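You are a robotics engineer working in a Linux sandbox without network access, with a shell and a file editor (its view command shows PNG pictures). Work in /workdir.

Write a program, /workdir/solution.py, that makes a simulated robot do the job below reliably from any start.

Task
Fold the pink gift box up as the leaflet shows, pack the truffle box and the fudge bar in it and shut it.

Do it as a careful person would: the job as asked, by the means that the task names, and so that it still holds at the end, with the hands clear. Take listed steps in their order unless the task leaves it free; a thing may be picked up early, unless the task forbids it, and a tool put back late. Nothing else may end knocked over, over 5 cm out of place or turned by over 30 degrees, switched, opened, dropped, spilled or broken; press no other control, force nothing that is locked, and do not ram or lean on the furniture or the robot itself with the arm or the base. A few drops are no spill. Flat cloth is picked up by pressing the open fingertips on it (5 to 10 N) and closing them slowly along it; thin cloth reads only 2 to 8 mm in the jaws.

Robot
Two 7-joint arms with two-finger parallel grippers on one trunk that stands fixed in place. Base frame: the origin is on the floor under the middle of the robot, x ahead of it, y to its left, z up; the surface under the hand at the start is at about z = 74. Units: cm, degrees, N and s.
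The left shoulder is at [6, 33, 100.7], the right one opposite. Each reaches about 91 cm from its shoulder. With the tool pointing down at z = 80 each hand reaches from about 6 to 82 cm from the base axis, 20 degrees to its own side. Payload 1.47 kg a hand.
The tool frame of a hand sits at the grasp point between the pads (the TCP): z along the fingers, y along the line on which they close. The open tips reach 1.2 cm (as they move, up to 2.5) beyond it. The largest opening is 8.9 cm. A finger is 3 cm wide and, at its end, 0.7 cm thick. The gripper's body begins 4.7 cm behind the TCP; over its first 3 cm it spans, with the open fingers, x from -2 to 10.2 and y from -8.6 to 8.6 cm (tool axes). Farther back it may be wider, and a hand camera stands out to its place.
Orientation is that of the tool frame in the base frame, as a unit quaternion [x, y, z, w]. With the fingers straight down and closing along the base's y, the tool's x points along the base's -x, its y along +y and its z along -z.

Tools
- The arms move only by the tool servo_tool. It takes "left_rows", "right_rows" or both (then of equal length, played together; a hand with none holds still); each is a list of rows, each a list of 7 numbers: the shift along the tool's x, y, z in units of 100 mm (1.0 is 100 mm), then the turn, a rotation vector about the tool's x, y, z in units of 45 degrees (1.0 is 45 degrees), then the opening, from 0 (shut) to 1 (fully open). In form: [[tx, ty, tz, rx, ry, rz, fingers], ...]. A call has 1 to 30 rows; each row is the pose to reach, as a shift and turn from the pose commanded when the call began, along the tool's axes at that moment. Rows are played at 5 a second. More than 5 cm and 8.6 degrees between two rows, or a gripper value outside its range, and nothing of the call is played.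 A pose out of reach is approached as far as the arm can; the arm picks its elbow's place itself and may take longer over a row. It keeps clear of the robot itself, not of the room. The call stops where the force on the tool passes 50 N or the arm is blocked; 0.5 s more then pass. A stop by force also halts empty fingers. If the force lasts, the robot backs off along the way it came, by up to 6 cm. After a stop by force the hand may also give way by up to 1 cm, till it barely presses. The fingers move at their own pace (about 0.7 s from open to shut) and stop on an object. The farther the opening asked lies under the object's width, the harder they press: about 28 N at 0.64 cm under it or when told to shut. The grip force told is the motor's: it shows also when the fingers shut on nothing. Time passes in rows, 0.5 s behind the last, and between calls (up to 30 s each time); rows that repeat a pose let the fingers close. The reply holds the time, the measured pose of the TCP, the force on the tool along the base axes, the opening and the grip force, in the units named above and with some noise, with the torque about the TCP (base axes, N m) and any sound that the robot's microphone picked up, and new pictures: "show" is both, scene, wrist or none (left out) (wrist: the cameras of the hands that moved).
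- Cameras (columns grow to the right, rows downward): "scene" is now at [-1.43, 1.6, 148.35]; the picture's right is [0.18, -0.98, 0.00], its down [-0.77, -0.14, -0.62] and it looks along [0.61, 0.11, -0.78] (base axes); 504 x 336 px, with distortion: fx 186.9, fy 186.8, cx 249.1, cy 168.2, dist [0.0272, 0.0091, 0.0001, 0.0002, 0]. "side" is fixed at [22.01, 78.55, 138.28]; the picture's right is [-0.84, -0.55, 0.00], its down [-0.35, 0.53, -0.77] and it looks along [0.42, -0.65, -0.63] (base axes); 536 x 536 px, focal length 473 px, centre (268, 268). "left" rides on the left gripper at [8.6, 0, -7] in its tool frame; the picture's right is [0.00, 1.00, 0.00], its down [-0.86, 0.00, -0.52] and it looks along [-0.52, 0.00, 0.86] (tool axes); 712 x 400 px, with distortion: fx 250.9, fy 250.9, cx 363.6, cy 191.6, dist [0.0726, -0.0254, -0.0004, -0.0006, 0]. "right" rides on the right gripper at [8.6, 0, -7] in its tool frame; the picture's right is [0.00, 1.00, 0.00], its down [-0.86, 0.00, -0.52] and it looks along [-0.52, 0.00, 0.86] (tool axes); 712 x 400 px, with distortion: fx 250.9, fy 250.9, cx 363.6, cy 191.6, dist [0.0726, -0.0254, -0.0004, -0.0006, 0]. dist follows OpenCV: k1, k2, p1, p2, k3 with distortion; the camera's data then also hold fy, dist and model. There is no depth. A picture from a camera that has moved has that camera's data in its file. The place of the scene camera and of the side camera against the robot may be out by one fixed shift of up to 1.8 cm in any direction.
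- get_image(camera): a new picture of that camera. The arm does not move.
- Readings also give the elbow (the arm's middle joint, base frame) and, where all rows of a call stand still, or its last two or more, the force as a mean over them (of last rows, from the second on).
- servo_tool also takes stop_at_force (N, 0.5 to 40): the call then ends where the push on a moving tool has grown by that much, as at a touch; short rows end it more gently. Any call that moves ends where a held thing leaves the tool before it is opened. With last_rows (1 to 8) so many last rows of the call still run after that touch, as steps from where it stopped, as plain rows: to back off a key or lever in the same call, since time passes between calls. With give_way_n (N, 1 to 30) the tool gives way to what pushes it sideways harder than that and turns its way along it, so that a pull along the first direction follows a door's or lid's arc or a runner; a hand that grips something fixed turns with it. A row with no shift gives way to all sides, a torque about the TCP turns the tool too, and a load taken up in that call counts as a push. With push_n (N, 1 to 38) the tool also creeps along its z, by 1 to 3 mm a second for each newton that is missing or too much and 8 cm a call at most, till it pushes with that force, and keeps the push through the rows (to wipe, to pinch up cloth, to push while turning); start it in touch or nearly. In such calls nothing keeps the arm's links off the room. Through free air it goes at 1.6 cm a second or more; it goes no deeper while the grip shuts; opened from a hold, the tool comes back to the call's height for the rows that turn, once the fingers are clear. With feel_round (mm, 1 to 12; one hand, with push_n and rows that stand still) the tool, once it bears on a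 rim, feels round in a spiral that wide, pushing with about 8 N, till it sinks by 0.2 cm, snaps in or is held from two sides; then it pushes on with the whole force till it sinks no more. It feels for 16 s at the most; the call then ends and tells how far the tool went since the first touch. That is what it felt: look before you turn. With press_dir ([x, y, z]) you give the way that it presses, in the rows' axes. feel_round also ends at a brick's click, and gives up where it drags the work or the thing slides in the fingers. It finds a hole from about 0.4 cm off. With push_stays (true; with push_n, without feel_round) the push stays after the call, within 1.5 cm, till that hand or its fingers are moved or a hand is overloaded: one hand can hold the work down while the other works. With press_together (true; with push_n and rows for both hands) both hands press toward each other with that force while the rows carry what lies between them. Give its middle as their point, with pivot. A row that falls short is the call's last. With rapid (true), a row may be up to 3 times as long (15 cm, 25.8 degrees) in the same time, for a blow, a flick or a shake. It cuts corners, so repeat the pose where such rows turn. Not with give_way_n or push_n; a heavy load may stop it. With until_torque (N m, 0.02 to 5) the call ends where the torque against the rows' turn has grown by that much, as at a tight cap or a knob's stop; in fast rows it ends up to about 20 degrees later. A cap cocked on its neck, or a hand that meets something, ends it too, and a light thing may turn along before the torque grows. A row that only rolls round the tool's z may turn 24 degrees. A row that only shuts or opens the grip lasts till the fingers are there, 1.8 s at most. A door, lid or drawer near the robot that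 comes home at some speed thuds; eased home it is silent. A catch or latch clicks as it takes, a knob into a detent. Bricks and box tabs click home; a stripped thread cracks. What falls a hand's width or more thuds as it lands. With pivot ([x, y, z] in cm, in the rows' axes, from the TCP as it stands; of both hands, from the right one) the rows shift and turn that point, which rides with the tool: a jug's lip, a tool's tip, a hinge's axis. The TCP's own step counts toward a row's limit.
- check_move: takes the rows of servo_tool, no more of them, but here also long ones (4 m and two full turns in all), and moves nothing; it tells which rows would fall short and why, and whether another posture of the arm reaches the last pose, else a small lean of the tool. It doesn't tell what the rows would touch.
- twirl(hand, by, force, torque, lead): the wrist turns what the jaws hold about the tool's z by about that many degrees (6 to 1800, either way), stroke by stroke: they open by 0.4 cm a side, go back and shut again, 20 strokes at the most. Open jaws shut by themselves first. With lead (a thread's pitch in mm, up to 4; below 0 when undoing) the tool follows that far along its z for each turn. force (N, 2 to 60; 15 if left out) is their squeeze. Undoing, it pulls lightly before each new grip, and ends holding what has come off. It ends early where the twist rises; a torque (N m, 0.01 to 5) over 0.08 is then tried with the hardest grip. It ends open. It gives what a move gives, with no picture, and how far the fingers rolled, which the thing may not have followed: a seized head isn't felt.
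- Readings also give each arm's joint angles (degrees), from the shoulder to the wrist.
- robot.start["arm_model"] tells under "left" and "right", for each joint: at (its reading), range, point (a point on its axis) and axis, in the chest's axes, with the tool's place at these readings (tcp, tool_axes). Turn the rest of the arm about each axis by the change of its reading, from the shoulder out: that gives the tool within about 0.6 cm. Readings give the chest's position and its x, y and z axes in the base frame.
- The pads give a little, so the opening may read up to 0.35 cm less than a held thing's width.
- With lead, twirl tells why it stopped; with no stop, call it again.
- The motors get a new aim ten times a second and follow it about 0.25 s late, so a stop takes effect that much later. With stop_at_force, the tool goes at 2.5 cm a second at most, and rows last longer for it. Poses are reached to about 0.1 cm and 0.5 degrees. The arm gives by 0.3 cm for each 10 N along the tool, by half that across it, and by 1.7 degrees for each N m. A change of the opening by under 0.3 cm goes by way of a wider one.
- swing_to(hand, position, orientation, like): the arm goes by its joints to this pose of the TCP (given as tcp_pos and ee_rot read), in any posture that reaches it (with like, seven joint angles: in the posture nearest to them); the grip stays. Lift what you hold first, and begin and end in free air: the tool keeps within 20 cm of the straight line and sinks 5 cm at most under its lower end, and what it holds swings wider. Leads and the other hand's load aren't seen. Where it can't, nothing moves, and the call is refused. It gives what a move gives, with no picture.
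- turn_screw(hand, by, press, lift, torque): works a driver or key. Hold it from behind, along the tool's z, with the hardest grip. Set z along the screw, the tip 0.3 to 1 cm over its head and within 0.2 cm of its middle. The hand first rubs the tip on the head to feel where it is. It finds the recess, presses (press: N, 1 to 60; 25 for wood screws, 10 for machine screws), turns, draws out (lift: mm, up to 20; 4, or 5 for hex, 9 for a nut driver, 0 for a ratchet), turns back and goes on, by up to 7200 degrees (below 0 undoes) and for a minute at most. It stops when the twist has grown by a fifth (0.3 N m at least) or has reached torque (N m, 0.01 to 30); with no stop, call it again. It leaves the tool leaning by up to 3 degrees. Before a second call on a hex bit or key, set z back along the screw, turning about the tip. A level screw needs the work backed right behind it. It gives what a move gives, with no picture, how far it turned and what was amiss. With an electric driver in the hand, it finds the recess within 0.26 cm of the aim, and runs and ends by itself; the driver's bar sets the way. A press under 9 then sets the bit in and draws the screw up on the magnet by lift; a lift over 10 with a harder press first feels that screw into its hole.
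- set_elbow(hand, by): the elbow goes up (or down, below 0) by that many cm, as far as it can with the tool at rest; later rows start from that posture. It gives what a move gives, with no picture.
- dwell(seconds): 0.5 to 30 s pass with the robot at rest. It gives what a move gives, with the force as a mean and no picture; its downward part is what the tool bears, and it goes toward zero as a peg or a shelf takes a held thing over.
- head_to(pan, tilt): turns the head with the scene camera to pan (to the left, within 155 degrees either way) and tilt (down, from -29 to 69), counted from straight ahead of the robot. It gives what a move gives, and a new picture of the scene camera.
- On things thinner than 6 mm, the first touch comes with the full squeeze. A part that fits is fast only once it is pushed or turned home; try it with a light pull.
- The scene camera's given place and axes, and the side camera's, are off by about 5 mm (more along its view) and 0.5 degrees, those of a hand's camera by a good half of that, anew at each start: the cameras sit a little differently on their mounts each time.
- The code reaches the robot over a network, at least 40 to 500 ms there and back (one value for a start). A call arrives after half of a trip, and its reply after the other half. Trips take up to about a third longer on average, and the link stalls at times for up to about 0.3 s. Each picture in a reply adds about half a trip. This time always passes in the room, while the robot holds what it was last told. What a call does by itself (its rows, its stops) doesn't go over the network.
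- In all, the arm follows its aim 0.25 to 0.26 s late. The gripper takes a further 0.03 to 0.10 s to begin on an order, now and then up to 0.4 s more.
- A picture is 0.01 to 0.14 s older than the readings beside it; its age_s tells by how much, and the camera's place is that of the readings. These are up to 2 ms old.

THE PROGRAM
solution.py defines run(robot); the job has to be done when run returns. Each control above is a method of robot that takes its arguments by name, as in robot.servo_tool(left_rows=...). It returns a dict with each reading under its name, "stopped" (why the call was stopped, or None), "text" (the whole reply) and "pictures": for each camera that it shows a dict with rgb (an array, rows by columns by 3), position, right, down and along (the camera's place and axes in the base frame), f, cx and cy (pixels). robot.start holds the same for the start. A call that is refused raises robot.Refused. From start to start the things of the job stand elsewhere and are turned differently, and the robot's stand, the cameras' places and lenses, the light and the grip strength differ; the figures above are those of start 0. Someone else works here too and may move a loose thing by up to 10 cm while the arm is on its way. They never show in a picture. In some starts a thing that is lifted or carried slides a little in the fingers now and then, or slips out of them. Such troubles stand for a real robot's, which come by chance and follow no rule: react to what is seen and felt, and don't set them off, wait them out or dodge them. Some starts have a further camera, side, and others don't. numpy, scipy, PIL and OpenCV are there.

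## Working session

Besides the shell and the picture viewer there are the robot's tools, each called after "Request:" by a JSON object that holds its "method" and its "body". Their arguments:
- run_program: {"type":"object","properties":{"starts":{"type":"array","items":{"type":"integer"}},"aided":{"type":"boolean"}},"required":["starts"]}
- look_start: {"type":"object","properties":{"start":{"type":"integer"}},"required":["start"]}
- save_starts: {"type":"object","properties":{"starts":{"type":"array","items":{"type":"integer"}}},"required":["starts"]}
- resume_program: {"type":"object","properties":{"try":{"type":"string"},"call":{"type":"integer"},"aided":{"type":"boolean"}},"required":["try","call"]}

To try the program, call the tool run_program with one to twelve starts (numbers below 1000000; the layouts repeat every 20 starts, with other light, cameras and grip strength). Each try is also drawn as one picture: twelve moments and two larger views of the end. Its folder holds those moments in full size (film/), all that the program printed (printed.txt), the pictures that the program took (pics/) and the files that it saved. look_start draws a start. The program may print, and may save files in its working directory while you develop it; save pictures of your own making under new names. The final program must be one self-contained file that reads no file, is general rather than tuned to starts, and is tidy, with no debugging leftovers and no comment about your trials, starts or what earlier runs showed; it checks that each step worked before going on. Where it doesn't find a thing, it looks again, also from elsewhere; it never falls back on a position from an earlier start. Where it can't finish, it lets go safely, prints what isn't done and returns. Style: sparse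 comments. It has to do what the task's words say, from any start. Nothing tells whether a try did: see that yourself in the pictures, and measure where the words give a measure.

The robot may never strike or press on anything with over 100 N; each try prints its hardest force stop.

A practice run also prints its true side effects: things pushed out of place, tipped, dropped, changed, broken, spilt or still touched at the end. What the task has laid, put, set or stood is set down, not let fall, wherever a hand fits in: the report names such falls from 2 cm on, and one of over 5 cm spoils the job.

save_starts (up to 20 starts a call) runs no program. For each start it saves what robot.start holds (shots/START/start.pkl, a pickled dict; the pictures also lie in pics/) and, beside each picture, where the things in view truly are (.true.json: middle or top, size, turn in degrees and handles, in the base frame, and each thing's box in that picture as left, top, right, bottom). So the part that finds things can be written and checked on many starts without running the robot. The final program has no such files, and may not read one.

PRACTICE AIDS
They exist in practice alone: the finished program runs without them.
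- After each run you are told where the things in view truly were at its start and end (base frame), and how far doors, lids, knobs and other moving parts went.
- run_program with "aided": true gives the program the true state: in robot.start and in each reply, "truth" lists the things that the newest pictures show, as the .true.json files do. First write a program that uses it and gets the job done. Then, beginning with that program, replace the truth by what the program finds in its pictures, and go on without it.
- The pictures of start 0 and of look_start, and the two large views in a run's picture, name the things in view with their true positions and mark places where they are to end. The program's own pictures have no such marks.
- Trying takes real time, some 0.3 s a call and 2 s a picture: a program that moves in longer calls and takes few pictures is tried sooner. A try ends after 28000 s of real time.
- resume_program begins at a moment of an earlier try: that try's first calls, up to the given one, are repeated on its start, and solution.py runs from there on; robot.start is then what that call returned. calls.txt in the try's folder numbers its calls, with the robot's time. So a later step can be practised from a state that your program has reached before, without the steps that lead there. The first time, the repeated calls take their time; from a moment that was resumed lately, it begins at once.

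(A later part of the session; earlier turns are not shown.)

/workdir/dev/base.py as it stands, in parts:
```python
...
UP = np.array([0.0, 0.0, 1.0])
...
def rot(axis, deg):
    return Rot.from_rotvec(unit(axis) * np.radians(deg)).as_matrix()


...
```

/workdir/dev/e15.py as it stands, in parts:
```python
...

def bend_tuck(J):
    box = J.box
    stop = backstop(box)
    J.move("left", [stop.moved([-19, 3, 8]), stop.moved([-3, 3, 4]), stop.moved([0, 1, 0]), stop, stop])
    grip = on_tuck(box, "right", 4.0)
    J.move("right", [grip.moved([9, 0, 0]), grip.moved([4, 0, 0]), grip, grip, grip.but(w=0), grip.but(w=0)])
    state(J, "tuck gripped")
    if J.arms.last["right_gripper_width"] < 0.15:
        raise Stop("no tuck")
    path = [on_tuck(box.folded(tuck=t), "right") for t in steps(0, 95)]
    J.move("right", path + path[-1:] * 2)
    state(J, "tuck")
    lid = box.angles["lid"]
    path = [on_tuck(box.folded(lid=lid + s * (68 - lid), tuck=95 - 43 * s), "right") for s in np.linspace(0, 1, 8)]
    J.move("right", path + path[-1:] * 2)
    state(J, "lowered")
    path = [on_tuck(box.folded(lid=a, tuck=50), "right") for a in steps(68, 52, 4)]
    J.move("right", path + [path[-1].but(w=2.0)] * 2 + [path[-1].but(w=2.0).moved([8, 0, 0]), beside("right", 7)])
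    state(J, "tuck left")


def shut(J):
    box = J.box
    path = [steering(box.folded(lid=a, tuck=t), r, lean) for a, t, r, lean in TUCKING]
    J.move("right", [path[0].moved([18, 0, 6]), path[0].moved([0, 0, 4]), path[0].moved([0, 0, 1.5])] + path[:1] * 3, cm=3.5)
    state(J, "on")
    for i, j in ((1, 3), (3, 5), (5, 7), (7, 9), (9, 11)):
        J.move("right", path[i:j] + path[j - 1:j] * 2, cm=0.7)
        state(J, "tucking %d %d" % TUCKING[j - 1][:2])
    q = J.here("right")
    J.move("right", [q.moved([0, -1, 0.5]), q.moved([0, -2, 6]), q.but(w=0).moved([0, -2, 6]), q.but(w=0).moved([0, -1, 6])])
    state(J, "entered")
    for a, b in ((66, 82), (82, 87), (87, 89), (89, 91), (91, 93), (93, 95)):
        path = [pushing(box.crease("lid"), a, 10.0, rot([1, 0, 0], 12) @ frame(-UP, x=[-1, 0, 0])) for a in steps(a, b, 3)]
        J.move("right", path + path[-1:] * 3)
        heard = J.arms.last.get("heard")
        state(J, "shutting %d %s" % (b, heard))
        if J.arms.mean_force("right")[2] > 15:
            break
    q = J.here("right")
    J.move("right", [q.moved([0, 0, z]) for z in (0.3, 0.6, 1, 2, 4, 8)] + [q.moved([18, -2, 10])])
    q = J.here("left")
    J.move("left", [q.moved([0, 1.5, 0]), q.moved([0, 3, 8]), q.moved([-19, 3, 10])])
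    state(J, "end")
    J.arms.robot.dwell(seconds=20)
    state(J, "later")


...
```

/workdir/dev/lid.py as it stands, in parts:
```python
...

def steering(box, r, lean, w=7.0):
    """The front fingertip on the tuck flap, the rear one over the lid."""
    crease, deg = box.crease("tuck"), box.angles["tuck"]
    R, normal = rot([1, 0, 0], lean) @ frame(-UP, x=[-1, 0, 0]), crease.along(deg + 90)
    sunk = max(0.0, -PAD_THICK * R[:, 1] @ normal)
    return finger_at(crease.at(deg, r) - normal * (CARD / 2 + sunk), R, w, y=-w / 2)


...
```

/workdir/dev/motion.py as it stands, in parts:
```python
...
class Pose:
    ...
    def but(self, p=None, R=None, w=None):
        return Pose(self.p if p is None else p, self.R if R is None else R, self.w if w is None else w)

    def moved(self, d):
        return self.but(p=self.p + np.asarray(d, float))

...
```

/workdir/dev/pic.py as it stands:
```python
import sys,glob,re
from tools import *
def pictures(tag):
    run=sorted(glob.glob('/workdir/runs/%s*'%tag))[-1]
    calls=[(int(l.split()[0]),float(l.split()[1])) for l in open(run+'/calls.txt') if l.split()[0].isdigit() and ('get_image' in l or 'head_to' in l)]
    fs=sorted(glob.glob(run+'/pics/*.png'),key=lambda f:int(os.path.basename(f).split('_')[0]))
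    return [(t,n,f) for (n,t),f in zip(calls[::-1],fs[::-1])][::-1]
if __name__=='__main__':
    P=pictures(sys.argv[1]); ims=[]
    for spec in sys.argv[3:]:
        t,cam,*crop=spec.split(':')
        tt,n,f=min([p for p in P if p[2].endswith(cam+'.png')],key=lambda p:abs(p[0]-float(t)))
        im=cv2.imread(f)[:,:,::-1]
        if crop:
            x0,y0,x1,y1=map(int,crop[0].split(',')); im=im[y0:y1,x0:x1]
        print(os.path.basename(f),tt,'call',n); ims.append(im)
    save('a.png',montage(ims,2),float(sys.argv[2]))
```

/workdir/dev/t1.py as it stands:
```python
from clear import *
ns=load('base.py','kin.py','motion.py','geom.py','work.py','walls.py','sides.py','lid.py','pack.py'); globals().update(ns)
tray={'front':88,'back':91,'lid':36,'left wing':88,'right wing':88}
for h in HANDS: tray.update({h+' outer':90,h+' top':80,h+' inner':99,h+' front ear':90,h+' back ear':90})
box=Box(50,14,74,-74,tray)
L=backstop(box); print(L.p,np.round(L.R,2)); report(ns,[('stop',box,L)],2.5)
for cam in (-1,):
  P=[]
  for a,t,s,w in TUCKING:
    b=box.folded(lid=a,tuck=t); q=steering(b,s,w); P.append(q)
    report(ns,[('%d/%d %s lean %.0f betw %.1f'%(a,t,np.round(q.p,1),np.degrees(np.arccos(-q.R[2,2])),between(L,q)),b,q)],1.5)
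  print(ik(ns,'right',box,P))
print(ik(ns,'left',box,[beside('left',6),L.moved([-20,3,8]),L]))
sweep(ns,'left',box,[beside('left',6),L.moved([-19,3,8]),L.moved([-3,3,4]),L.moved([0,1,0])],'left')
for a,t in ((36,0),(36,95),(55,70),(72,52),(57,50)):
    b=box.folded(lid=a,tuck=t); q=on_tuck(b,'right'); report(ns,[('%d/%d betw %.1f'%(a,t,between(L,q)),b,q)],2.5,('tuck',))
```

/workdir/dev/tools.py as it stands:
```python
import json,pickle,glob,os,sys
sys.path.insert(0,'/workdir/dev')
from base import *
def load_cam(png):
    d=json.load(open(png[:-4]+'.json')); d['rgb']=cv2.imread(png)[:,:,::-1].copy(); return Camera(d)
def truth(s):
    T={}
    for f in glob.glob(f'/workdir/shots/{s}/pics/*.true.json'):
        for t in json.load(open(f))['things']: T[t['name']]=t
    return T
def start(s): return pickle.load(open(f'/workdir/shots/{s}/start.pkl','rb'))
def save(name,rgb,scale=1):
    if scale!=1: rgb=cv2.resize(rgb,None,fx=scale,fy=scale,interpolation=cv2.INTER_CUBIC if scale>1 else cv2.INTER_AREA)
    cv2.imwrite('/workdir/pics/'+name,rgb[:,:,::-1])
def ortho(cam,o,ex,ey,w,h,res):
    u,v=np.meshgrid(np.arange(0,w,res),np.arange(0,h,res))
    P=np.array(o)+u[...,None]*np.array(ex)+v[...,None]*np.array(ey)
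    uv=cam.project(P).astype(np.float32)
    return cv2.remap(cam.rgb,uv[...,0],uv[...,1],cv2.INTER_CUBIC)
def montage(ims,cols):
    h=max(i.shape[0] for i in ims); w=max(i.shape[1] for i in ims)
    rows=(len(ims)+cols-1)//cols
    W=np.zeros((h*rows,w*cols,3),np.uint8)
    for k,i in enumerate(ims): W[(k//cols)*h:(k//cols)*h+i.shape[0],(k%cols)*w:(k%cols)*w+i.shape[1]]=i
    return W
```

```bash
cd /workdir/dev; ./lg 1 260
```

```text
== 037_start7/
start [t=568] front=88 back=91 lid=37 Lo=90 Lt=81 Li=98 Lw=86 Ro=90 Rt=81 Ri=99 Rw=86 moved [-0.4, 0.3] 0.6
tuck gripped [t=577] lid=35
      front=88 back=91 lid=35 tuck=2 Lw=86 Rw=86 [(3.59, [0.1, 0.1, 0.3]), (0.33, [-0.3, 0.2, 0.2])] 
tuck [t=581] tuck=93 moved [0.1, 0.1] 0.8
      front=88 back=91 lid=37 tuck=93 Lw=87 Rw=87 [(3.63, [-0.5, 2.2, -0.1]), (0.28, [1.1, -3.8, 2.3])] 
lowered [t=584] lid=68 tuck=52 Lw=88 Rw=88
      front=88 back=91 lid=68 tuck=52 Lw=88 Rw=88 [(3.58, [-0.3, 1.2, 0.3]), (0.33, [0.5, -1.5, 2.4])] 
tuck left [t=589] lid=50 tuck=48 Rw=88 moved [0.0, -0.1] 0.7
      front=88 back=91 lid=50 tuck=48 Lw=86 Rw=88 [(3.58, [0.1, 0.2, -0.9]), (7.05, [0.4, -0.2, 0.7])] 
on [t=595] lid=50 tuck=55 Lw=88 Rw=88 Lfe=90 moved [0.0, -0.1] 0.7
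      front=88 back=91 lid=50 tuck=55 Lw=88 Rw=88 [(3.58, [-0.0, 0.2, -0.1]), (7.05, [-0.3, -0.2, 1.0])] 
tucking 55 72 [t=597] lid=54 tuck=74 Lw=88 Lfe=90 moved [0.0, -0.0] 0.6
      front=88 back=91 lid=54 tuck=74 Lw=88 Rw=86 [(3.58, [-0.1, 0.5, -0.2]), (7.05, [-0.2, -1.2, 1.5])] 
tucking 57 92 [t=599] lid=56 tuck=91 Lw=88 Lfe=90 moved [0.1, 0.0] 1.0
      front=88 back=91 lid=56 tuck=91 Lw=88 Rw=86 [(3.58, [0.1, 2.0, -0.2]), (7.08, [-0.8, -3.2, 2.0])] 
tucking 60 108 [t=601] lid=59 tuck=106 Lw=88 Lfe=90 Rfe=90 moved [0.1, 0.0] 1.0
      front=88 back=91 lid=59 tuck=106 Lw=88 Rw=86 [(3.58, [-0.1, 2.6, 0.1]), (7.08, [-0.1, -3.1, 2.4])] 
tucking 66 108 [t=603] lid=62 tuck=107 Lw=88 Lfe=90 Rfe=90 moved [0.1, 0.0] 1.0
      front=88 back=91 lid=62 tuck=107 Lw=88 Rw=86 [(3.58, [-0.2, 2.5, 0.0]), (7.08, [0.1, -2.9, 1.8])] 
tucking 74 101 [t=606] lid=66 tuck=103 Lw=88 Lfe=90 Rfe=90 moved [0.1, 0.0] 0.9
      front=88 back=91 lid=66 tuck=103 Lw=88 Rw=86 [(3.65, [-0.1, 2.3, 0.0]), (7.19, [1.7, -2.9, 6.2])] 
   ! {'right': 4.9} stopped in row 3 (right hand): the held thing left the tool; the commanded pose is now the measured one
entered [t=609] lid=60 tuck=60 Lw=88 Lfe=90 moved [0.3, -0.2] 0.6
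      front=88 back=90 lid=60 tuck=60 Lw=88 Rw=86 [(3.6, [-0.2, -0.1, 0.1]), (0.0, [0.6, -0.2, 0.2])] 
shutting 82 None [t=612] lid=84 tuck=60 Lw=89 Lfe=90 moved [0.4, -0.3] 0.7
      front=88 back=91 lid=84 tuck=60 Lw=89 Rw=86 [(3.6, [0.2, 0.0, 0.2]), (0.0, [0.5, 0.9, 1.6])] 
shutting 87 None [t=614] lid=85 tuck=48 Lw=89 Lfe=90 moved [0.4, -0.3] 0.7
      front=88 back=91 lid=85 tuck=48 Lw=89 Rw=86 [(3.6, [-0.1, -0.1, -0.1]), (0.0, [2.4, 0.0, 7.4])] 
shutting 89 None [t=616] lid=86 tuck=41 Lw=89 Lfe=90 moved [0.4, -0.3] 0.7
      front=88 back=91 lid=86 tuck=41 Lw=89 Rw=86 [(3.6, [-0.0, 0.3, -0.1]), (0.0, [3.6, -2.1, 11.5])] 
shutting 91 None [t=618] lid=86 tuck=37 Lw=89 Lfe=90 moved [0.3, -0.3] 0.8
      front=88 back=91 lid=86 tuck=37 Lw=89 Rw=86 [(3.6, [0.3, -0.4, 0.1]), (0.0, [4.5, -2.4, 14.5])] 
shutting 93 None [t=620] lid=87 tuck=33 Lw=89 Lfe=90 moved [0.3, -0.3] 0.7
      front=88 back=91 lid=87 tuck=33 Lw=89 Rw=86 [(3.6, [-0.1, 0.0, -0.2]), (0.0, [5.2, -2.6, 17.6])] 
end [t=626] lid=69 tuck=48 Lw=88 Rw=88 Lfe=90 Rfe=90 moved [0.3, -0.4] 0.9
      front=88 back=91 lid=69 tuck=48 Lw=88 Rw=88 [(3.6, [0.4, -0.1, -0.9]), (0.0, [0.1, -0.8, -0.7])] 
later [t=626] lid=69 tuck=48 Lw=88 Rw=88 Rfe=90 moved [0.3, -0.4] 0.8
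      front=88 back=91 lid=69 tuck=48 Lw=88 Rw=88 [(3.6, [0.4, -0.1, -0.9]), (0.0, [0.1, -0.8, -0.7])] 
```

```bash
cd /workdir/dev; grep -n " 589\." /workdir/runs/037*/calls.txt | head -2; python3 - <<'EOF'
s=open('lid.py').read()
s=s.replace("def steering(box, r, lean, w=7.0)","def steering(box, r, lean, w=5.0)")
s=s[:s.index("TUCKING")]+'''TUCKING = [(51, 46, 3.6, 28), (53, 60, 3.6, 28), (55, 72, 3.6, 28), (56, 82, 3.6, 28), (57, 92, 3.6, 28), (58, 102, 3.6, 28),
           (60, 110, 3.6, 28), (64, 112, 3.6, 28), (69, 109, 3.4, 26), (74, 104, 2.4, 17), (79, 99, 1.4, 8)]
'''
open('lid.py','w').write(s)
s=open('e15.py').read()
s=s.replace("""[q.moved([0, -1, 0.5]), q.moved([0, -2, 6]),""","""[q.but(w=7).moved(-q.R[:, 1] * np.sign(q.R[1, 1]))] * 3 + [q.but(w=7).moved([0, -1, 1]), q.but(w=7).moved([0, -2, 6]),""")
s=s.replace("    bend_tuck(J)\n    shut(J)","    shut(J)")
open('e15.py','w').write(s)
EOF
python3 t1.py | sed -n 5,16p;./build.sh base.py kin.py motion.py geom.py work.py walls.py sides.py table.py pack.py lid.py aid.py e15.py
```

```text
460:460 589.2 s servo_tool
461:461 589.3 s get_image
51/46 [ 0.  -6.1 17.5] lean 28 betw 8.3 w5.0 pad-/tuck:0.0
53/60 [ 0.  -6.1 15.9] lean 28 betw 8.1 w5.0 pad-/tuck:0.0 pad+/lid:1.3 pad+/tuck:1.4
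55/72 [ 0.  -6.  14.8] lean 28 betw 8.0 w5.0 pad-/tuck:0.0 pad+/lid:0.9 pad+/tuck:1.4
56/82 [ 0.  -5.6 14. ] lean 28 betw 7.8 w5.0 pad-/tuck:0.0 pad+/lid:0.7
57/92 [ 0.  -5.2 13.4] lean 28 betw 7.5 w5.0 pad-/tuck:0.0 pad+/lid:0.6
58/102 [ 0.  -4.7 12.9] lean 28 betw 7.2 w5.0 pad-/tuck:0.0 pad+/lid:0.6
60/110 [ 0.  -4.3 12.4] lean 28 betw 7.0 w5.0 pad-/tuck:0.0 pad+/lid:0.6
64/112 [ 0.  -4.4 11.5] lean 28 betw 7.4 w5.0 pad-/tuck:0.0 pad+/lid:0.4
69/109 [ 0.  -4.6 10.6] lean 26 betw 7.3 w5.0 pad-/tuck:0.0 pad+/lid:0.2 pad-/front:0.8
74/104 [ 0.  -4.4 10.3] lean 17 betw 5.9 w5.0 pad-/tuck:0.0 pad+/lid:0.1 pad-/front:0.7 pad-/lid:0.8
79/99 [ 0.  -4.2  9.9] lean 8 betw 4.6 w5.0 pad+/lid:0.0 pad-/tuck:0.0 pad-/lid:0.3 pad-/front:0.8
miss 0.0  lo [51, 14, -7, 100, -35, 23, -52] hi [58, 30, -1, 117, -6, 44, -24]
```

Request:
{"method": "resume_program", "body": {"try": "037_start7", "call": 460, "aided": true}}

```text
start 7: the program ran to its end; ended at 652 s after 65 calls; force stops 0; side effects: none; picture: runs/038_start7/film.png
truly, at the start (base frame, cm): pink gift box middle [48.2, 17.1, 74.1], turned -87.0 degrees; truffle box middle [61.8, -11.3, 76.1], turned 131.0 degrees; pink gift box inside top [48.6, 17.2, 74.3], turned -87.0 degrees; fudge bar middle [54.0, -19.0, 76.1], turned 138.0 degrees; pink gift box left front ear middle [37.7, 30.0, 74.1], turned to -0.0 degrees (shut 90.0, open 0.0); pink gift box left outer wall middle [47.4, 31.1, 74.1], turned to 0.0 degrees (shut 90.0, open 0.0); pink gift box right inner wall middle [49.5, -3.7, 74.1], turned to 0.0 degrees (shut 90.0, open 0.0); pink gift box left wall top middle [47.2, 34.6, 74.1], turned to 0.0 degrees (shut 90.0, open 0.0); marble slab middle [57.9, -15.2, 74.6],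 turned 135.0 degrees; pink gift box front wall middle [38.4, 16.6, 74.1], turned to 0.0 degrees (shut 90.0, open 0.0); pink gift box left inner wall middle [47.0, 38.0, 74.1], turned to 0.0 degrees (shut 90.0, open 0.0); pink gift box right wall top middle [49.3, -0.3, 74.1], turned to 0.0 degrees (shut 90.0, open 0.0); pink gift box left back ear middle [57.1, 31.2, 74.1], turned to 0.0 degrees (shut 90.0, open 0.0); pink gift box right front ear middle [39.4, 3.1, 74.1], turned to -0.0 degrees (shut 90.0, open 0.0); pink gift box right outer wall middle [49.0, 3.2, 74.1], turned to 0.0 degrees (shut 90.0, open 0.0); pink gift box back wall middle [58.0, 17.7, 74.1], turned to -0.0 degrees (shut 90.0, open 0.0)
truly, at the end (base frame, cm): pink gift box middle [50.2, 14.4, 74.1], turned -72.0 degrees; pink gift box right wall top middle [53.4, 4.4, 80.5], turned to 80.7 degrees (shut 90.0, open 0.0); pink gift box right front ear middle [49.8, 3.3, 77.3], turned to 89.6 degrees (shut 90.0, open 0.0); pink gift box right outer wall middle [53.5, 4.1, 77.3], turned to 89.6 degrees (shut 90.0, open 0.0); pink gift box right lid wing middle [53.1, 5.1, 77.9], turned to 89.0 degrees (shut 90.0, open 0.0); pink gift box right inner wall middle [53.3, 4.8, 77.5], turned to 98.5 degrees (shut 90.0, open 0.0); pink gift box left wall top middle [46.9, 24.4, 80.5], turned to 81.4 degrees (shut 90.0, open 0.0); pink gift box left outer wall middle [46.8, 24.8, 77.3], turned to 89.6 degrees (shut 90.0, open 0.0); pink gift box left lid wing middle [47.1, 23.7, 77.9], turned to 89.0 degrees (shut 90.0, open 0.0); pink gift box left inner wall middle [47.1, 24.1, 77.4], turned to 97.9 degrees (shut 90.0, open 0.0); marble slab middle [57.9, -15.2, 74.6], turned 135.0 degrees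; pink gift box lid middle [50.2, 14.4, 80.2], turned to 90.8 degrees (shut 90.0, open 0.0); pink gift box front wall middle [43.7, 12.4, 77.3], turned to 88.2 degrees (shut 90.0, open 0.0); pink gift box tuck flap middle [44.1, 12.5, 77.2], turned to 88.7 degrees (shut 90.0, open 0.0); pink gift box back wall middle [56.4, 16.5, 77.3], turned to 91.2 degrees (shut 90.0, open 0.0); gift box leaflet middle [90.8, 26.1, 87.3], turned -75.0 degrees
truly, parts that move: pink gift box left front ear turns from 90 (shut) to 0 (open) degrees: -0 at the start, -0 to 89.6 on the way, 89.6 at the end; pink gift box left outer wall turns from 90 (shut) to 0 (open) degrees: 0 at the start, 0 to 89.6 on the way, 89.6 at the end; pink gift box right inner wall turns from 90 (shut) to 0 (open) degrees: 0 at the start, 0 to 98.7 on the way, 98.5 at the end; pink gift box left wall top turns from 90 (shut) to 0 (open) degrees: 0 at the start, 0 to 81.4 on the way, 81.4 at the end; pink gift box front wall turns from 90 (shut) to 0 (open) degrees: 0 at the start, 0 to 88.4 on the way, 88.2 at the end; pink gift box left inner wall turns from 90 (shut) to 0 (open) degrees: 0 at the start, 0 to 97.9 on the way, 97.9 at the end; pink gift box right wall top turns from 90 (shut) to 0 (open) degrees: 0 at the start, 0 to 80.7 on the way, 80.7 at the end; pink gift box left back ear turns from 90 (shut) to 0 (open) degrees: 0 at the start, 0 to 0 on the way, 0 at the end
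```

```bash
cd /workdir/dev; ./lg 1 260
```

```text
== 038_start7/
start [t=589] front=88 back=91 lid=50 tuck=48 Lo=90 Lt=81 Li=98 Lw=88 Ro=90 Rt=81 Ri=99 Rw=88 moved [-0.4, 0.2] 1.3
on [t=595] Lfe=90
      front=88 back=91 lid=50 tuck=49 Lw=88 Rw=88 [(3.6, [-0.2, 0.0, 0.1]), (4.95, [-0.0, 0.0, 0.1])] 
tucking 55 72 [t=597] lid=54 tuck=71 Lfe=90
      front=88 back=91 lid=54 tuck=71 Lw=88 Rw=88 [(3.6, [-0.0, 0.4, 0.1]), (5.01, [-0.4, -1.5, 1.7])] 
tucking 57 92 [t=600] lid=57 tuck=87 Lfe=90
      front=88 back=91 lid=57 tuck=87 Lw=88 Rw=88 [(3.6, [0.1, 1.6, -0.1]), (5.05, [-0.6, -3.0, 2.3])] 
tucking 60 110 [t=602] lid=59 tuck=103 Lfe=90 Rfe=90 moved [0.0, 0.1] 0.3
      front=88 back=91 lid=59 tuck=103 Lw=88 Rw=88 [(3.61, [-0.1, 2.5, 0.1]), (5.05, [-0.4, -3.6, 2.3])] 
tucking 69 109 [t=604] lid=66 tuck=102 Lfe=90 Rfe=90 moved [-0.0, 0.1] 0.4
      front=88 back=91 lid=66 tuck=102 Lw=88 Rw=88 [(3.61, [0.2, 2.8, -0.2]), (5.16, [0.9, -4.2, 4.5])] 
   ! {'right': 0.8} stopped in row 4 (right hand): the held thing left the tool; the commanded pose is now the measured one
tucking 79 99 [t=607] lid=75 tuck=100 Lfe=90 Rfe=90 moved [0.1, 0.1] 0.5
      front=88 back=91 lid=75 tuck=100 Lw=89 Rw=88 [(3.59, [0.1, -0.3, -1.3]), (4.99, [-0.2, -0.8, 3.6])] 
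entered [t=610] lid=75 tuck=100 Lfe=90
      front=88 back=91 lid=75 tuck=100 Lw=89 Rw=88 [(3.59, [0.2, 0.4, -0.4]), (0.0, [-0.3, 0.4, -0.1])] 
shutting 82 None [t=613] lid=79 tuck=98 Lfe=90 moved [0.1, 0.1] 0.5
      front=88 back=91 lid=79 tuck=98 Lw=89 Rw=88 [(3.59, [0.0, 0.3, -0.3]), (0.0, [1.0, 0.7, 2.0])] 
shutting 87 None [t=616] lid=84 tuck=94 Lfe=90 moved [0.1, 0.1] 0.6
      front=88 back=91 lid=84 tuck=94 Lw=89 Rw=88 [(3.59, [-0.0, 0.1, -0.1]), (0.0, [1.0, 1.0, 2.6])] 
shutting 89 None [t=618] lid=87 tuck=92 Lfe=90 moved [0.1, 0.1] 0.6
      front=88 back=91 lid=87 tuck=92 Lw=89 Rw=88 [(3.59, [0.0, -0.1, -0.0]), (0.0, [0.3, 0.8, 1.6])] 
shutting 91 None [t=620] lid=88 tuck=91 Lfe=90 moved [0.1, 0.1] 0.6
      front=88 back=91 lid=88 tuck=91 Lw=89 Rw=88 [(3.59, [0.0, 0.4, 0.1]), (0.0, [-1.3, -0.0, 2.7])] 
shutting 93 None [t=622] lid=91 tuck=89 Lfe=90 moved [0.1, 0.1] 0.6
      front=88 back=91 lid=91 tuck=89 Lw=89 Rw=88 [(3.59, [0.2, -0.2, 0.1]), (0.0, [-0.7, 1.0, 2.4])] 
shutting 95 None [t=624] lid=91 tuck=89 Lfe=90 moved [0.1, 0.1] 0.6
      front=88 back=91 lid=91 tuck=89 Lw=89 Rw=88 [(3.59, [0.1, 0.0, -0.1]), (0.0, [1.1, -2.1, 7.6])] 
end [t=630] lid=91 tuck=89 Lfe=90 Rfe=90 moved [0.1, 0.1] 0.6
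      front=88 back=91 lid=91 tuck=89 Lw=89 Rw=89 [(3.59, [0.0, -0.5, 0.0]), (0.0, [-0.4, 0.8, -0.5])] 
later [t=630] lid=91 tuck=89 Rfe=90 moved [0.1, 0.1] 0.6
      front=88 back=91 lid=91 tuck=89 Lw=89 Rw=89 [(3.59, [0.0, -0.5, 0.0]), (0.0, [-0.4, 0.8, -0.5])] 
```

View /workdir/runs/038_start7/film.png

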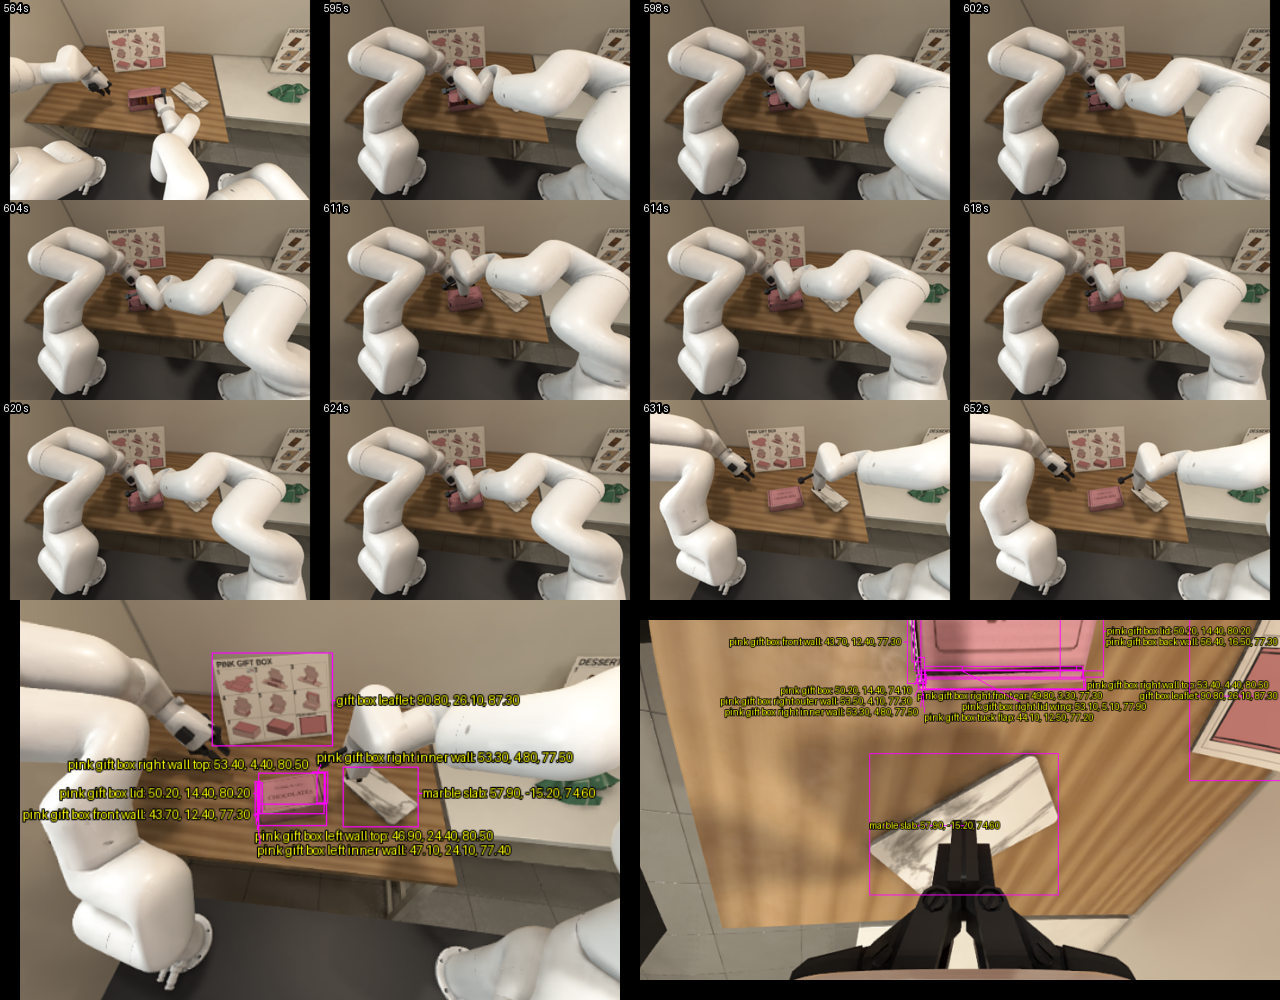

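```bash
cd /workdir/dev
mkdir -p /workdir/backup; tar czf /workdir/backup/dev_038.tgz -C /workdir dev; cat /workdir/runs/038*/printed.txt | head; cat /workdir/runs/029*/log.txt | cut -c1-200 | head -30; cat /workdir/runs/024*/log.txt | cut -c1-180 | head -120
```

```text
start [t=472] back=85 Lt=82 Lfe=90 Lw=1 Ro=90 Rt=80 Ri=99 Rfe=90 Rbe=90 moved [0.0, -0.1] -0.5
carried [t=472] 
pack right [ 61.5 -10.9  78.2]
width 4.43 [ 0.04  0.16 -0.12]
set [-0.01 -0.02  0.01] [ 0.2  1.  -0.1]
   reposture right [ 34.  -9.   1. 136. -30.  33.  58.]
packed [t=502] 
[(array([-3. ,  0.3,  1.2]), 179.0, 0), (array([36.9,  2.4,  2.1]), 138.0, 0)]
pack right [ 54.4 -19.3  78.2]
width 4.39 [-0.05  0.03  0.19]
set [0.05 0.04 0.01] [ 0.5  0.8 -0.1]
   reposture right [ 46.  -9. -11. 136. -33.  34.  60.]
packed [t=529]  moved [-0.0, 0.0] 0.5
[(array([-3.3,  0.3,  1.2]), 178.0, 0), (array([3.1, 0.2, 1.2]), -1.0, 0)]
over wings [t=533] Lo=90 Li=98 Lbe=90
gripped [t=536] front=88 Lw=-0
      [(0.25, [-0.1, 0.1, -0.0]), (0.25, [0.1, -0.1, 0.3])]
wings [t=539] Lw=46 Rw=46 moved [0.2, 0.0] -0.0
      [(0.25, [-1.8, -0.0, -0.3]), (0.25, [2.1, -0.4, 0.2])]
wings [t=542] Lw=100 Rw=98 moved [-0.1, 0.0] -0.8
      [(0.25, [-0.6, 0.0, -0.0]), (0.25, [1.0, -0.1, -0.8])]
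wings [t=545] front=88 back=89 lid=18 Lw=99 Rw=98 moved [-0.1, 0.1] -0.5
      [(0.25, [-1.5, 0.5, -1.1]), (0.25, [0.7, 0.1, 1.6])]
wings [t=549] front=88 back=91 lid=42 Lw=100 Rw=98 moved [-0.0, 0.4] -0.5
      [(0.25, [-0.5, -0.3, -0.1]), (0.33, [-0.5, 0.1, 3.6])]
opened [t=551] front=88 back=91 lid=24 Lw=85 Rw=83 moved [-0.1, 0.4] -0.5
      [(2.19, [-0.7, 0.3, 0.3]), (2.21, [0.4, 0.2, 0.6])]
out [t=554] front=88 Lw=70 Rw=71 moved [-0.1, 0.1] -0.5
      [(2.19, [-0.4, 0.1, 0.6]), (2.21, [0.0, -0.2, 0.2])]
   ! {'left': 2.0} left hand out of reach, approached as far as the arm can: row 3 (row 3: the arm would meet the robot's body; short by 2.0 cm and 0.0 degrees)
start [t=86] front=33
press {'left': [2.9, -2.7, 15.6]}
held [t=94] 
bent [t=100] front=158 Lfe=-68 Rfe=-68 moved [0.0, 0.2] 0.4 f[-4.2, -9.9, 20.1]
front [t=104] front=82 Lfe=-32 Rfe=-32
parked [t=110] 
press {'right': [0.5, 1.1, 18.1]}
held [t=123] 
scooped [t=133] back=62 lid=12 tuck=4 moved [-0.0, -0.2] 0.0 f[-0.4, 0.8, -0.0]
lifted back [t=138] back=24 lid=0 tuck=1
press {'right': [2.0, 3.8, 13.4]}
held [t=149] 
bent [t=158] back=136 lid=8 Lbe=-2 Rbe=-2 moved [-0.0, -0.2] -0.5 f[-0.0, 2.7, 1.5]
back [t=162] back=66 lid=1 Lbe=-1 Rbe=-1
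A [t=168] 
took right 0.27 [-0.9 -0.5  4. ]
carried [t=188]  moved [-0.2, 0.1] 0.2
took left 0.26 [0.5 0.  1.9]
ear bent [t=201] back=62 Rbe=134 moved [-0.1, 0.1] 0.1 f[0.7, -0.0, 0.3]
right back ear [t=206] back=60 Rbe=71
ear bent [t=215] Rfe=164 f[0.2, 0.7, 0.1]
right front ear [t=219] Rfe=87
left [t=223] 
took right 0.27 [-0.1  0.   0.3]
ear bent [t=238] Lbe=135 moved [0.2, 0.1] -0.3 tilt 1 f[-0.7, -0.1, 0.2]
left back ear [t=243] back=58 Lbe=73 tilt 1
ear bent [t=252] Lfe=163 tilt 1 f[-0.3, 0.8, 0.1]
left front ear [t=256] Lfe=87 tilt 1
raised [t=269] Lo=90 Lt=7 Lfe=90 Lbe=90 Li=6 moved [0.2, 0.0] -0.2 tilt 1 f[-0.7, 0.3, 0.3]
left side [t=273] Lo=45 Lt=1 Lfe=87 Lbe=73 Li=1 tilt 1
left [t=278] 
took left 0.32 [ 0.4 -0.5  3.3]
raised [t=294] Ro=90 Rt=8 Rfe=90 Rbe=92 Ri=7 f[0.9, 0.3, 0.3]
   reposture right [-66.  29. 101. 138.  41.  24. -96.]
right side [t=303] Ro=45 Rt=1 Rfe=87 Rbe=71 Ri=1
left [t=309]  moved [0.1, 0.2] 0.1
took left 0.35 [0.1 0.4 1.5]
held [t=317] back=65 lid=2 moved [-0.1, -0.2] 0.1
lifted [t=322] Ro=91 Rt=8 Rfe=92 Rbe=92 Ri=7 moved [-0.2, -0.1] -0.8 f[1.5, -0.2, -0.2]
rolling 9 [t=330] lid=7 Lbe=84 Rt=6 Rfe=90 Rbe=90 Ri=5 moved [-0.2, -0.4] -0.5 f[0.7, -0.2, -0.1]
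rolling 12 [t=332] Rt=29 Lw=2 Ri=13 moved [-0.2, -0.3] -1.6 f[1.2, 0.4, 1.9]
rolling 15 [t=334] front=83 Rt=59 Ri=16 f[1.3, -0.0, 1.8]
rolling 18 [t=336] Rt=75 Ri=21 f[5.9, -1.4, 5.5]
   ! {'right': 0.1} stopped in row 5 (right hand): the held thing left the tool; the commanded pose is now the measured one
rolling 21 [t=340] front=85 back=89 Rt=94 Ri=24 moved [-0.1, 0.1] 0.4 f[5.3, -2.3, 4.5]
rolling 24 [t=342] Rt=98 Ri=42 moved [-0.2, 0.1] -0.1 f[5.5, -1.2, 7.3]
rolling 27 [t=344] Ri=61 f[5.6, 2.5, 9.9]
pinched 2.00 [t=347] Rt=95 Ri=66 moved [0.1, -0.4] -1.0 f[2.6, 6.9, 19.4]
   reposture right [  -7.   22.   28.  114. -120.  -46.   64.]
right rolled [t=359] Lo=40 Rt=56 Lw=1 Ri=36 moved [0.4, 0.3] 1.7
left [t=363] lid=1 Lbe=73 Ro=50 Rfe=87 Rbe=71 moved [-0.6, -0.5] 6.7
took right 3.02 [-4.3 -2.  18.2]
lifted [t=376] front=84 back=85 Lo=85 Lt=3 Lfe=89 Lbe=89 Ro=90 Rfe=90 Rbe=153 Li=2 Ri=45 moved [1.6, -0.2] 0.1 f[-0.6, 0.3, -0.1]
rolling 9 [t=382] front=83 Lo=83 moved [1.9, 0.1] -0.9 f[-0.7, -0.1, -0.0]
rolling 12 [t=384] Lo=90 Lt=29 Lfe=90 Lbe=90 Li=14 f[-1.6, -0.4, 2.2]
rolling 15 [t=386] Lt=60 f[-1.8, 0.5, 2.4]
rolling 18 [t=389] Lt=66 Li=33 f[-3.0, 1.2, 3.4]
rolling 21 [t=391] Lt=71 Li=51 f[-1.1, 0.3, 2.4]
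   ! {'left': 0.2} stopped in row 5 (left hand): the held thing left the tool; the commanded pose is now the measured one
rolling 24 [t=394] Li=73 moved [0.2, 0.0] 0.2 f[-2.4, 1.9, 2.9]
rolling 27 [t=396] Lt=72 Li=95 f[-4.4, 1.6, 3.7]
pinched 0.98 [t=404] Lt=70 Li=110 moved [0.0, -0.2] 0.6 f[-6.9, 7.2, 5.4]
   ! {'left': 10.4} left hand out of reach, approached as far as the arm can: row 9 (row 9: joint 2, 7 at its end (1 is at the shoulder); short by 0.6 cm and 3.0 degrees)
STOP the left hand was held up
```

```bash
cd /workdir/dev; cat > t2.py <<'EOF'
from tools import *
for s in range(20):
    T=truth(s); st=start(s)
    b,m=T['pink gift box'],T.get('marble slab'); l=T.get('gift box leaflet')
    R=rot(UP,m['yaw'])[:2,:2]; C=np.array(m['centre'][:2])+np.array([(a*6.5,c*12.5) for a in(-1,1) for c in(-1,1)])@R.T
    k=C[np.argsort(-C[:,1])[:2]]
    print(s,'box',np.round(b['centre'],1),round(b['yaw']),'slab',np.round(m['centre'],1),round(m['yaw']),'corners',np.round(k).tolist(),'leaf',l and (np.round(l['centre'],1).tolist(),round(l['yaw'])),'side' in st['pictures'],np.round(st['chest position'],1))
print(T.keys()); print(T['gift box leaflet']); print(T['pink gift box']); print(T['fudge bar']); print(st.keys())
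EOF
python3 t2.py
```

```text
0 box [53.9 31.4 74.1] -119 slab [ 62.5 -11.3  74.6] 139 corners [[66.0, 2.0], [76.0, -6.0]] leaf None True [  0.   -0.  100.7]Traceback (most recent call last):
  File "/workdir/dev/t2.py", line 5, in <module>
    R=rot(UP,m['yaw'])[:2,:2]; C=np.array(m['centre'][:2])+np.array([(a*6.5,c*12.5) for a in(-1,1) for c in(-1,1)])@R.T
             ~^^^^^^^
TypeError: 'NoneType' object is not subscriptable
```

View /workdir/pics/ortho_all.png

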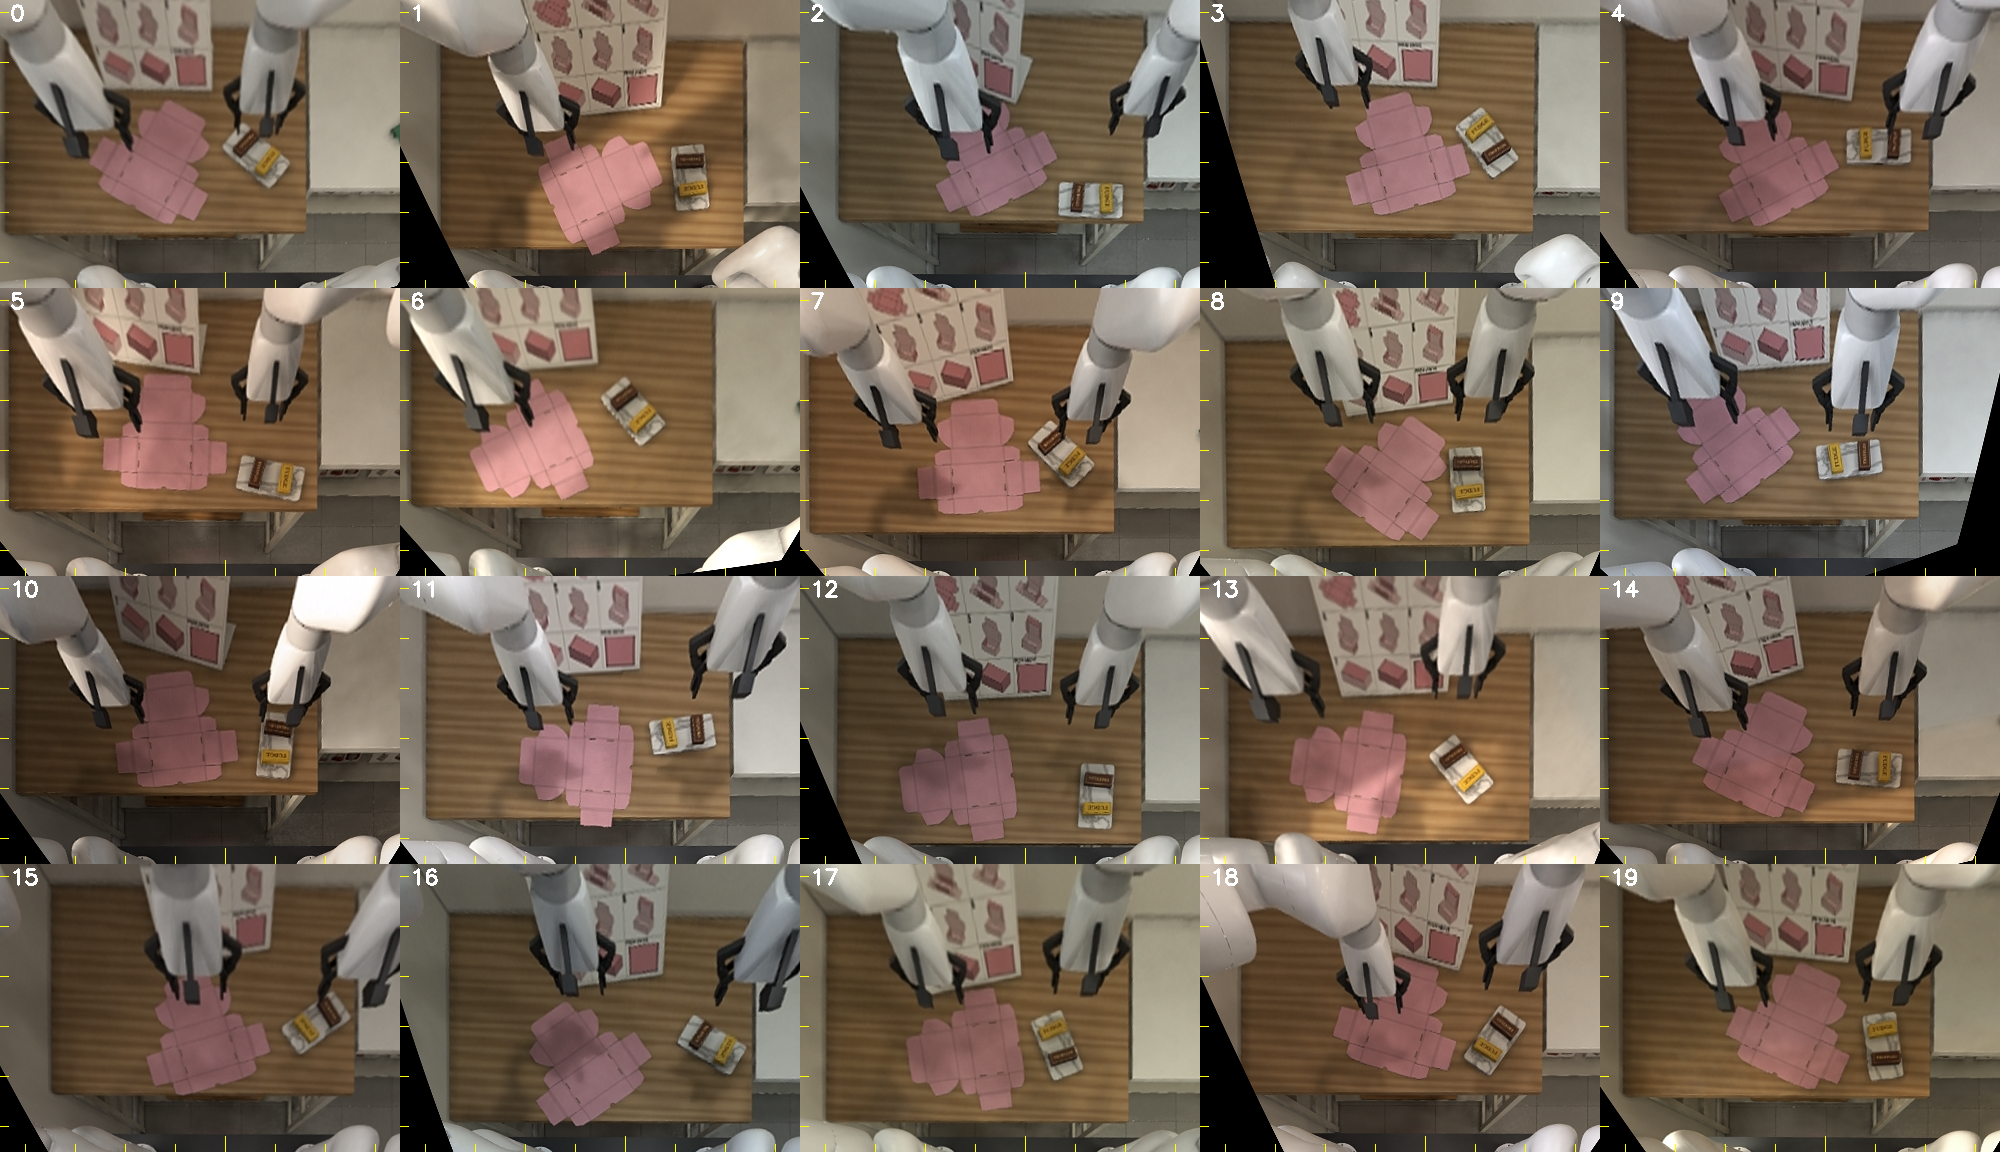

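```bash
cd /workdir/dev; python3 pic.py 024 1.25 110:left 110:right 168:left 168:right 223:left 223:right 309:left 309:right
```

```text
100_left.png 109.7 call 82
101_right.png 109.8 call 83
146_left.png 168.2 call 121
147_right.png 168.3 call 122
183_left.png 223.5 call 153
184_right.png 223.7 call 154
243_left.png 309.6 call 207
244_right.png 309.7 call 208
```

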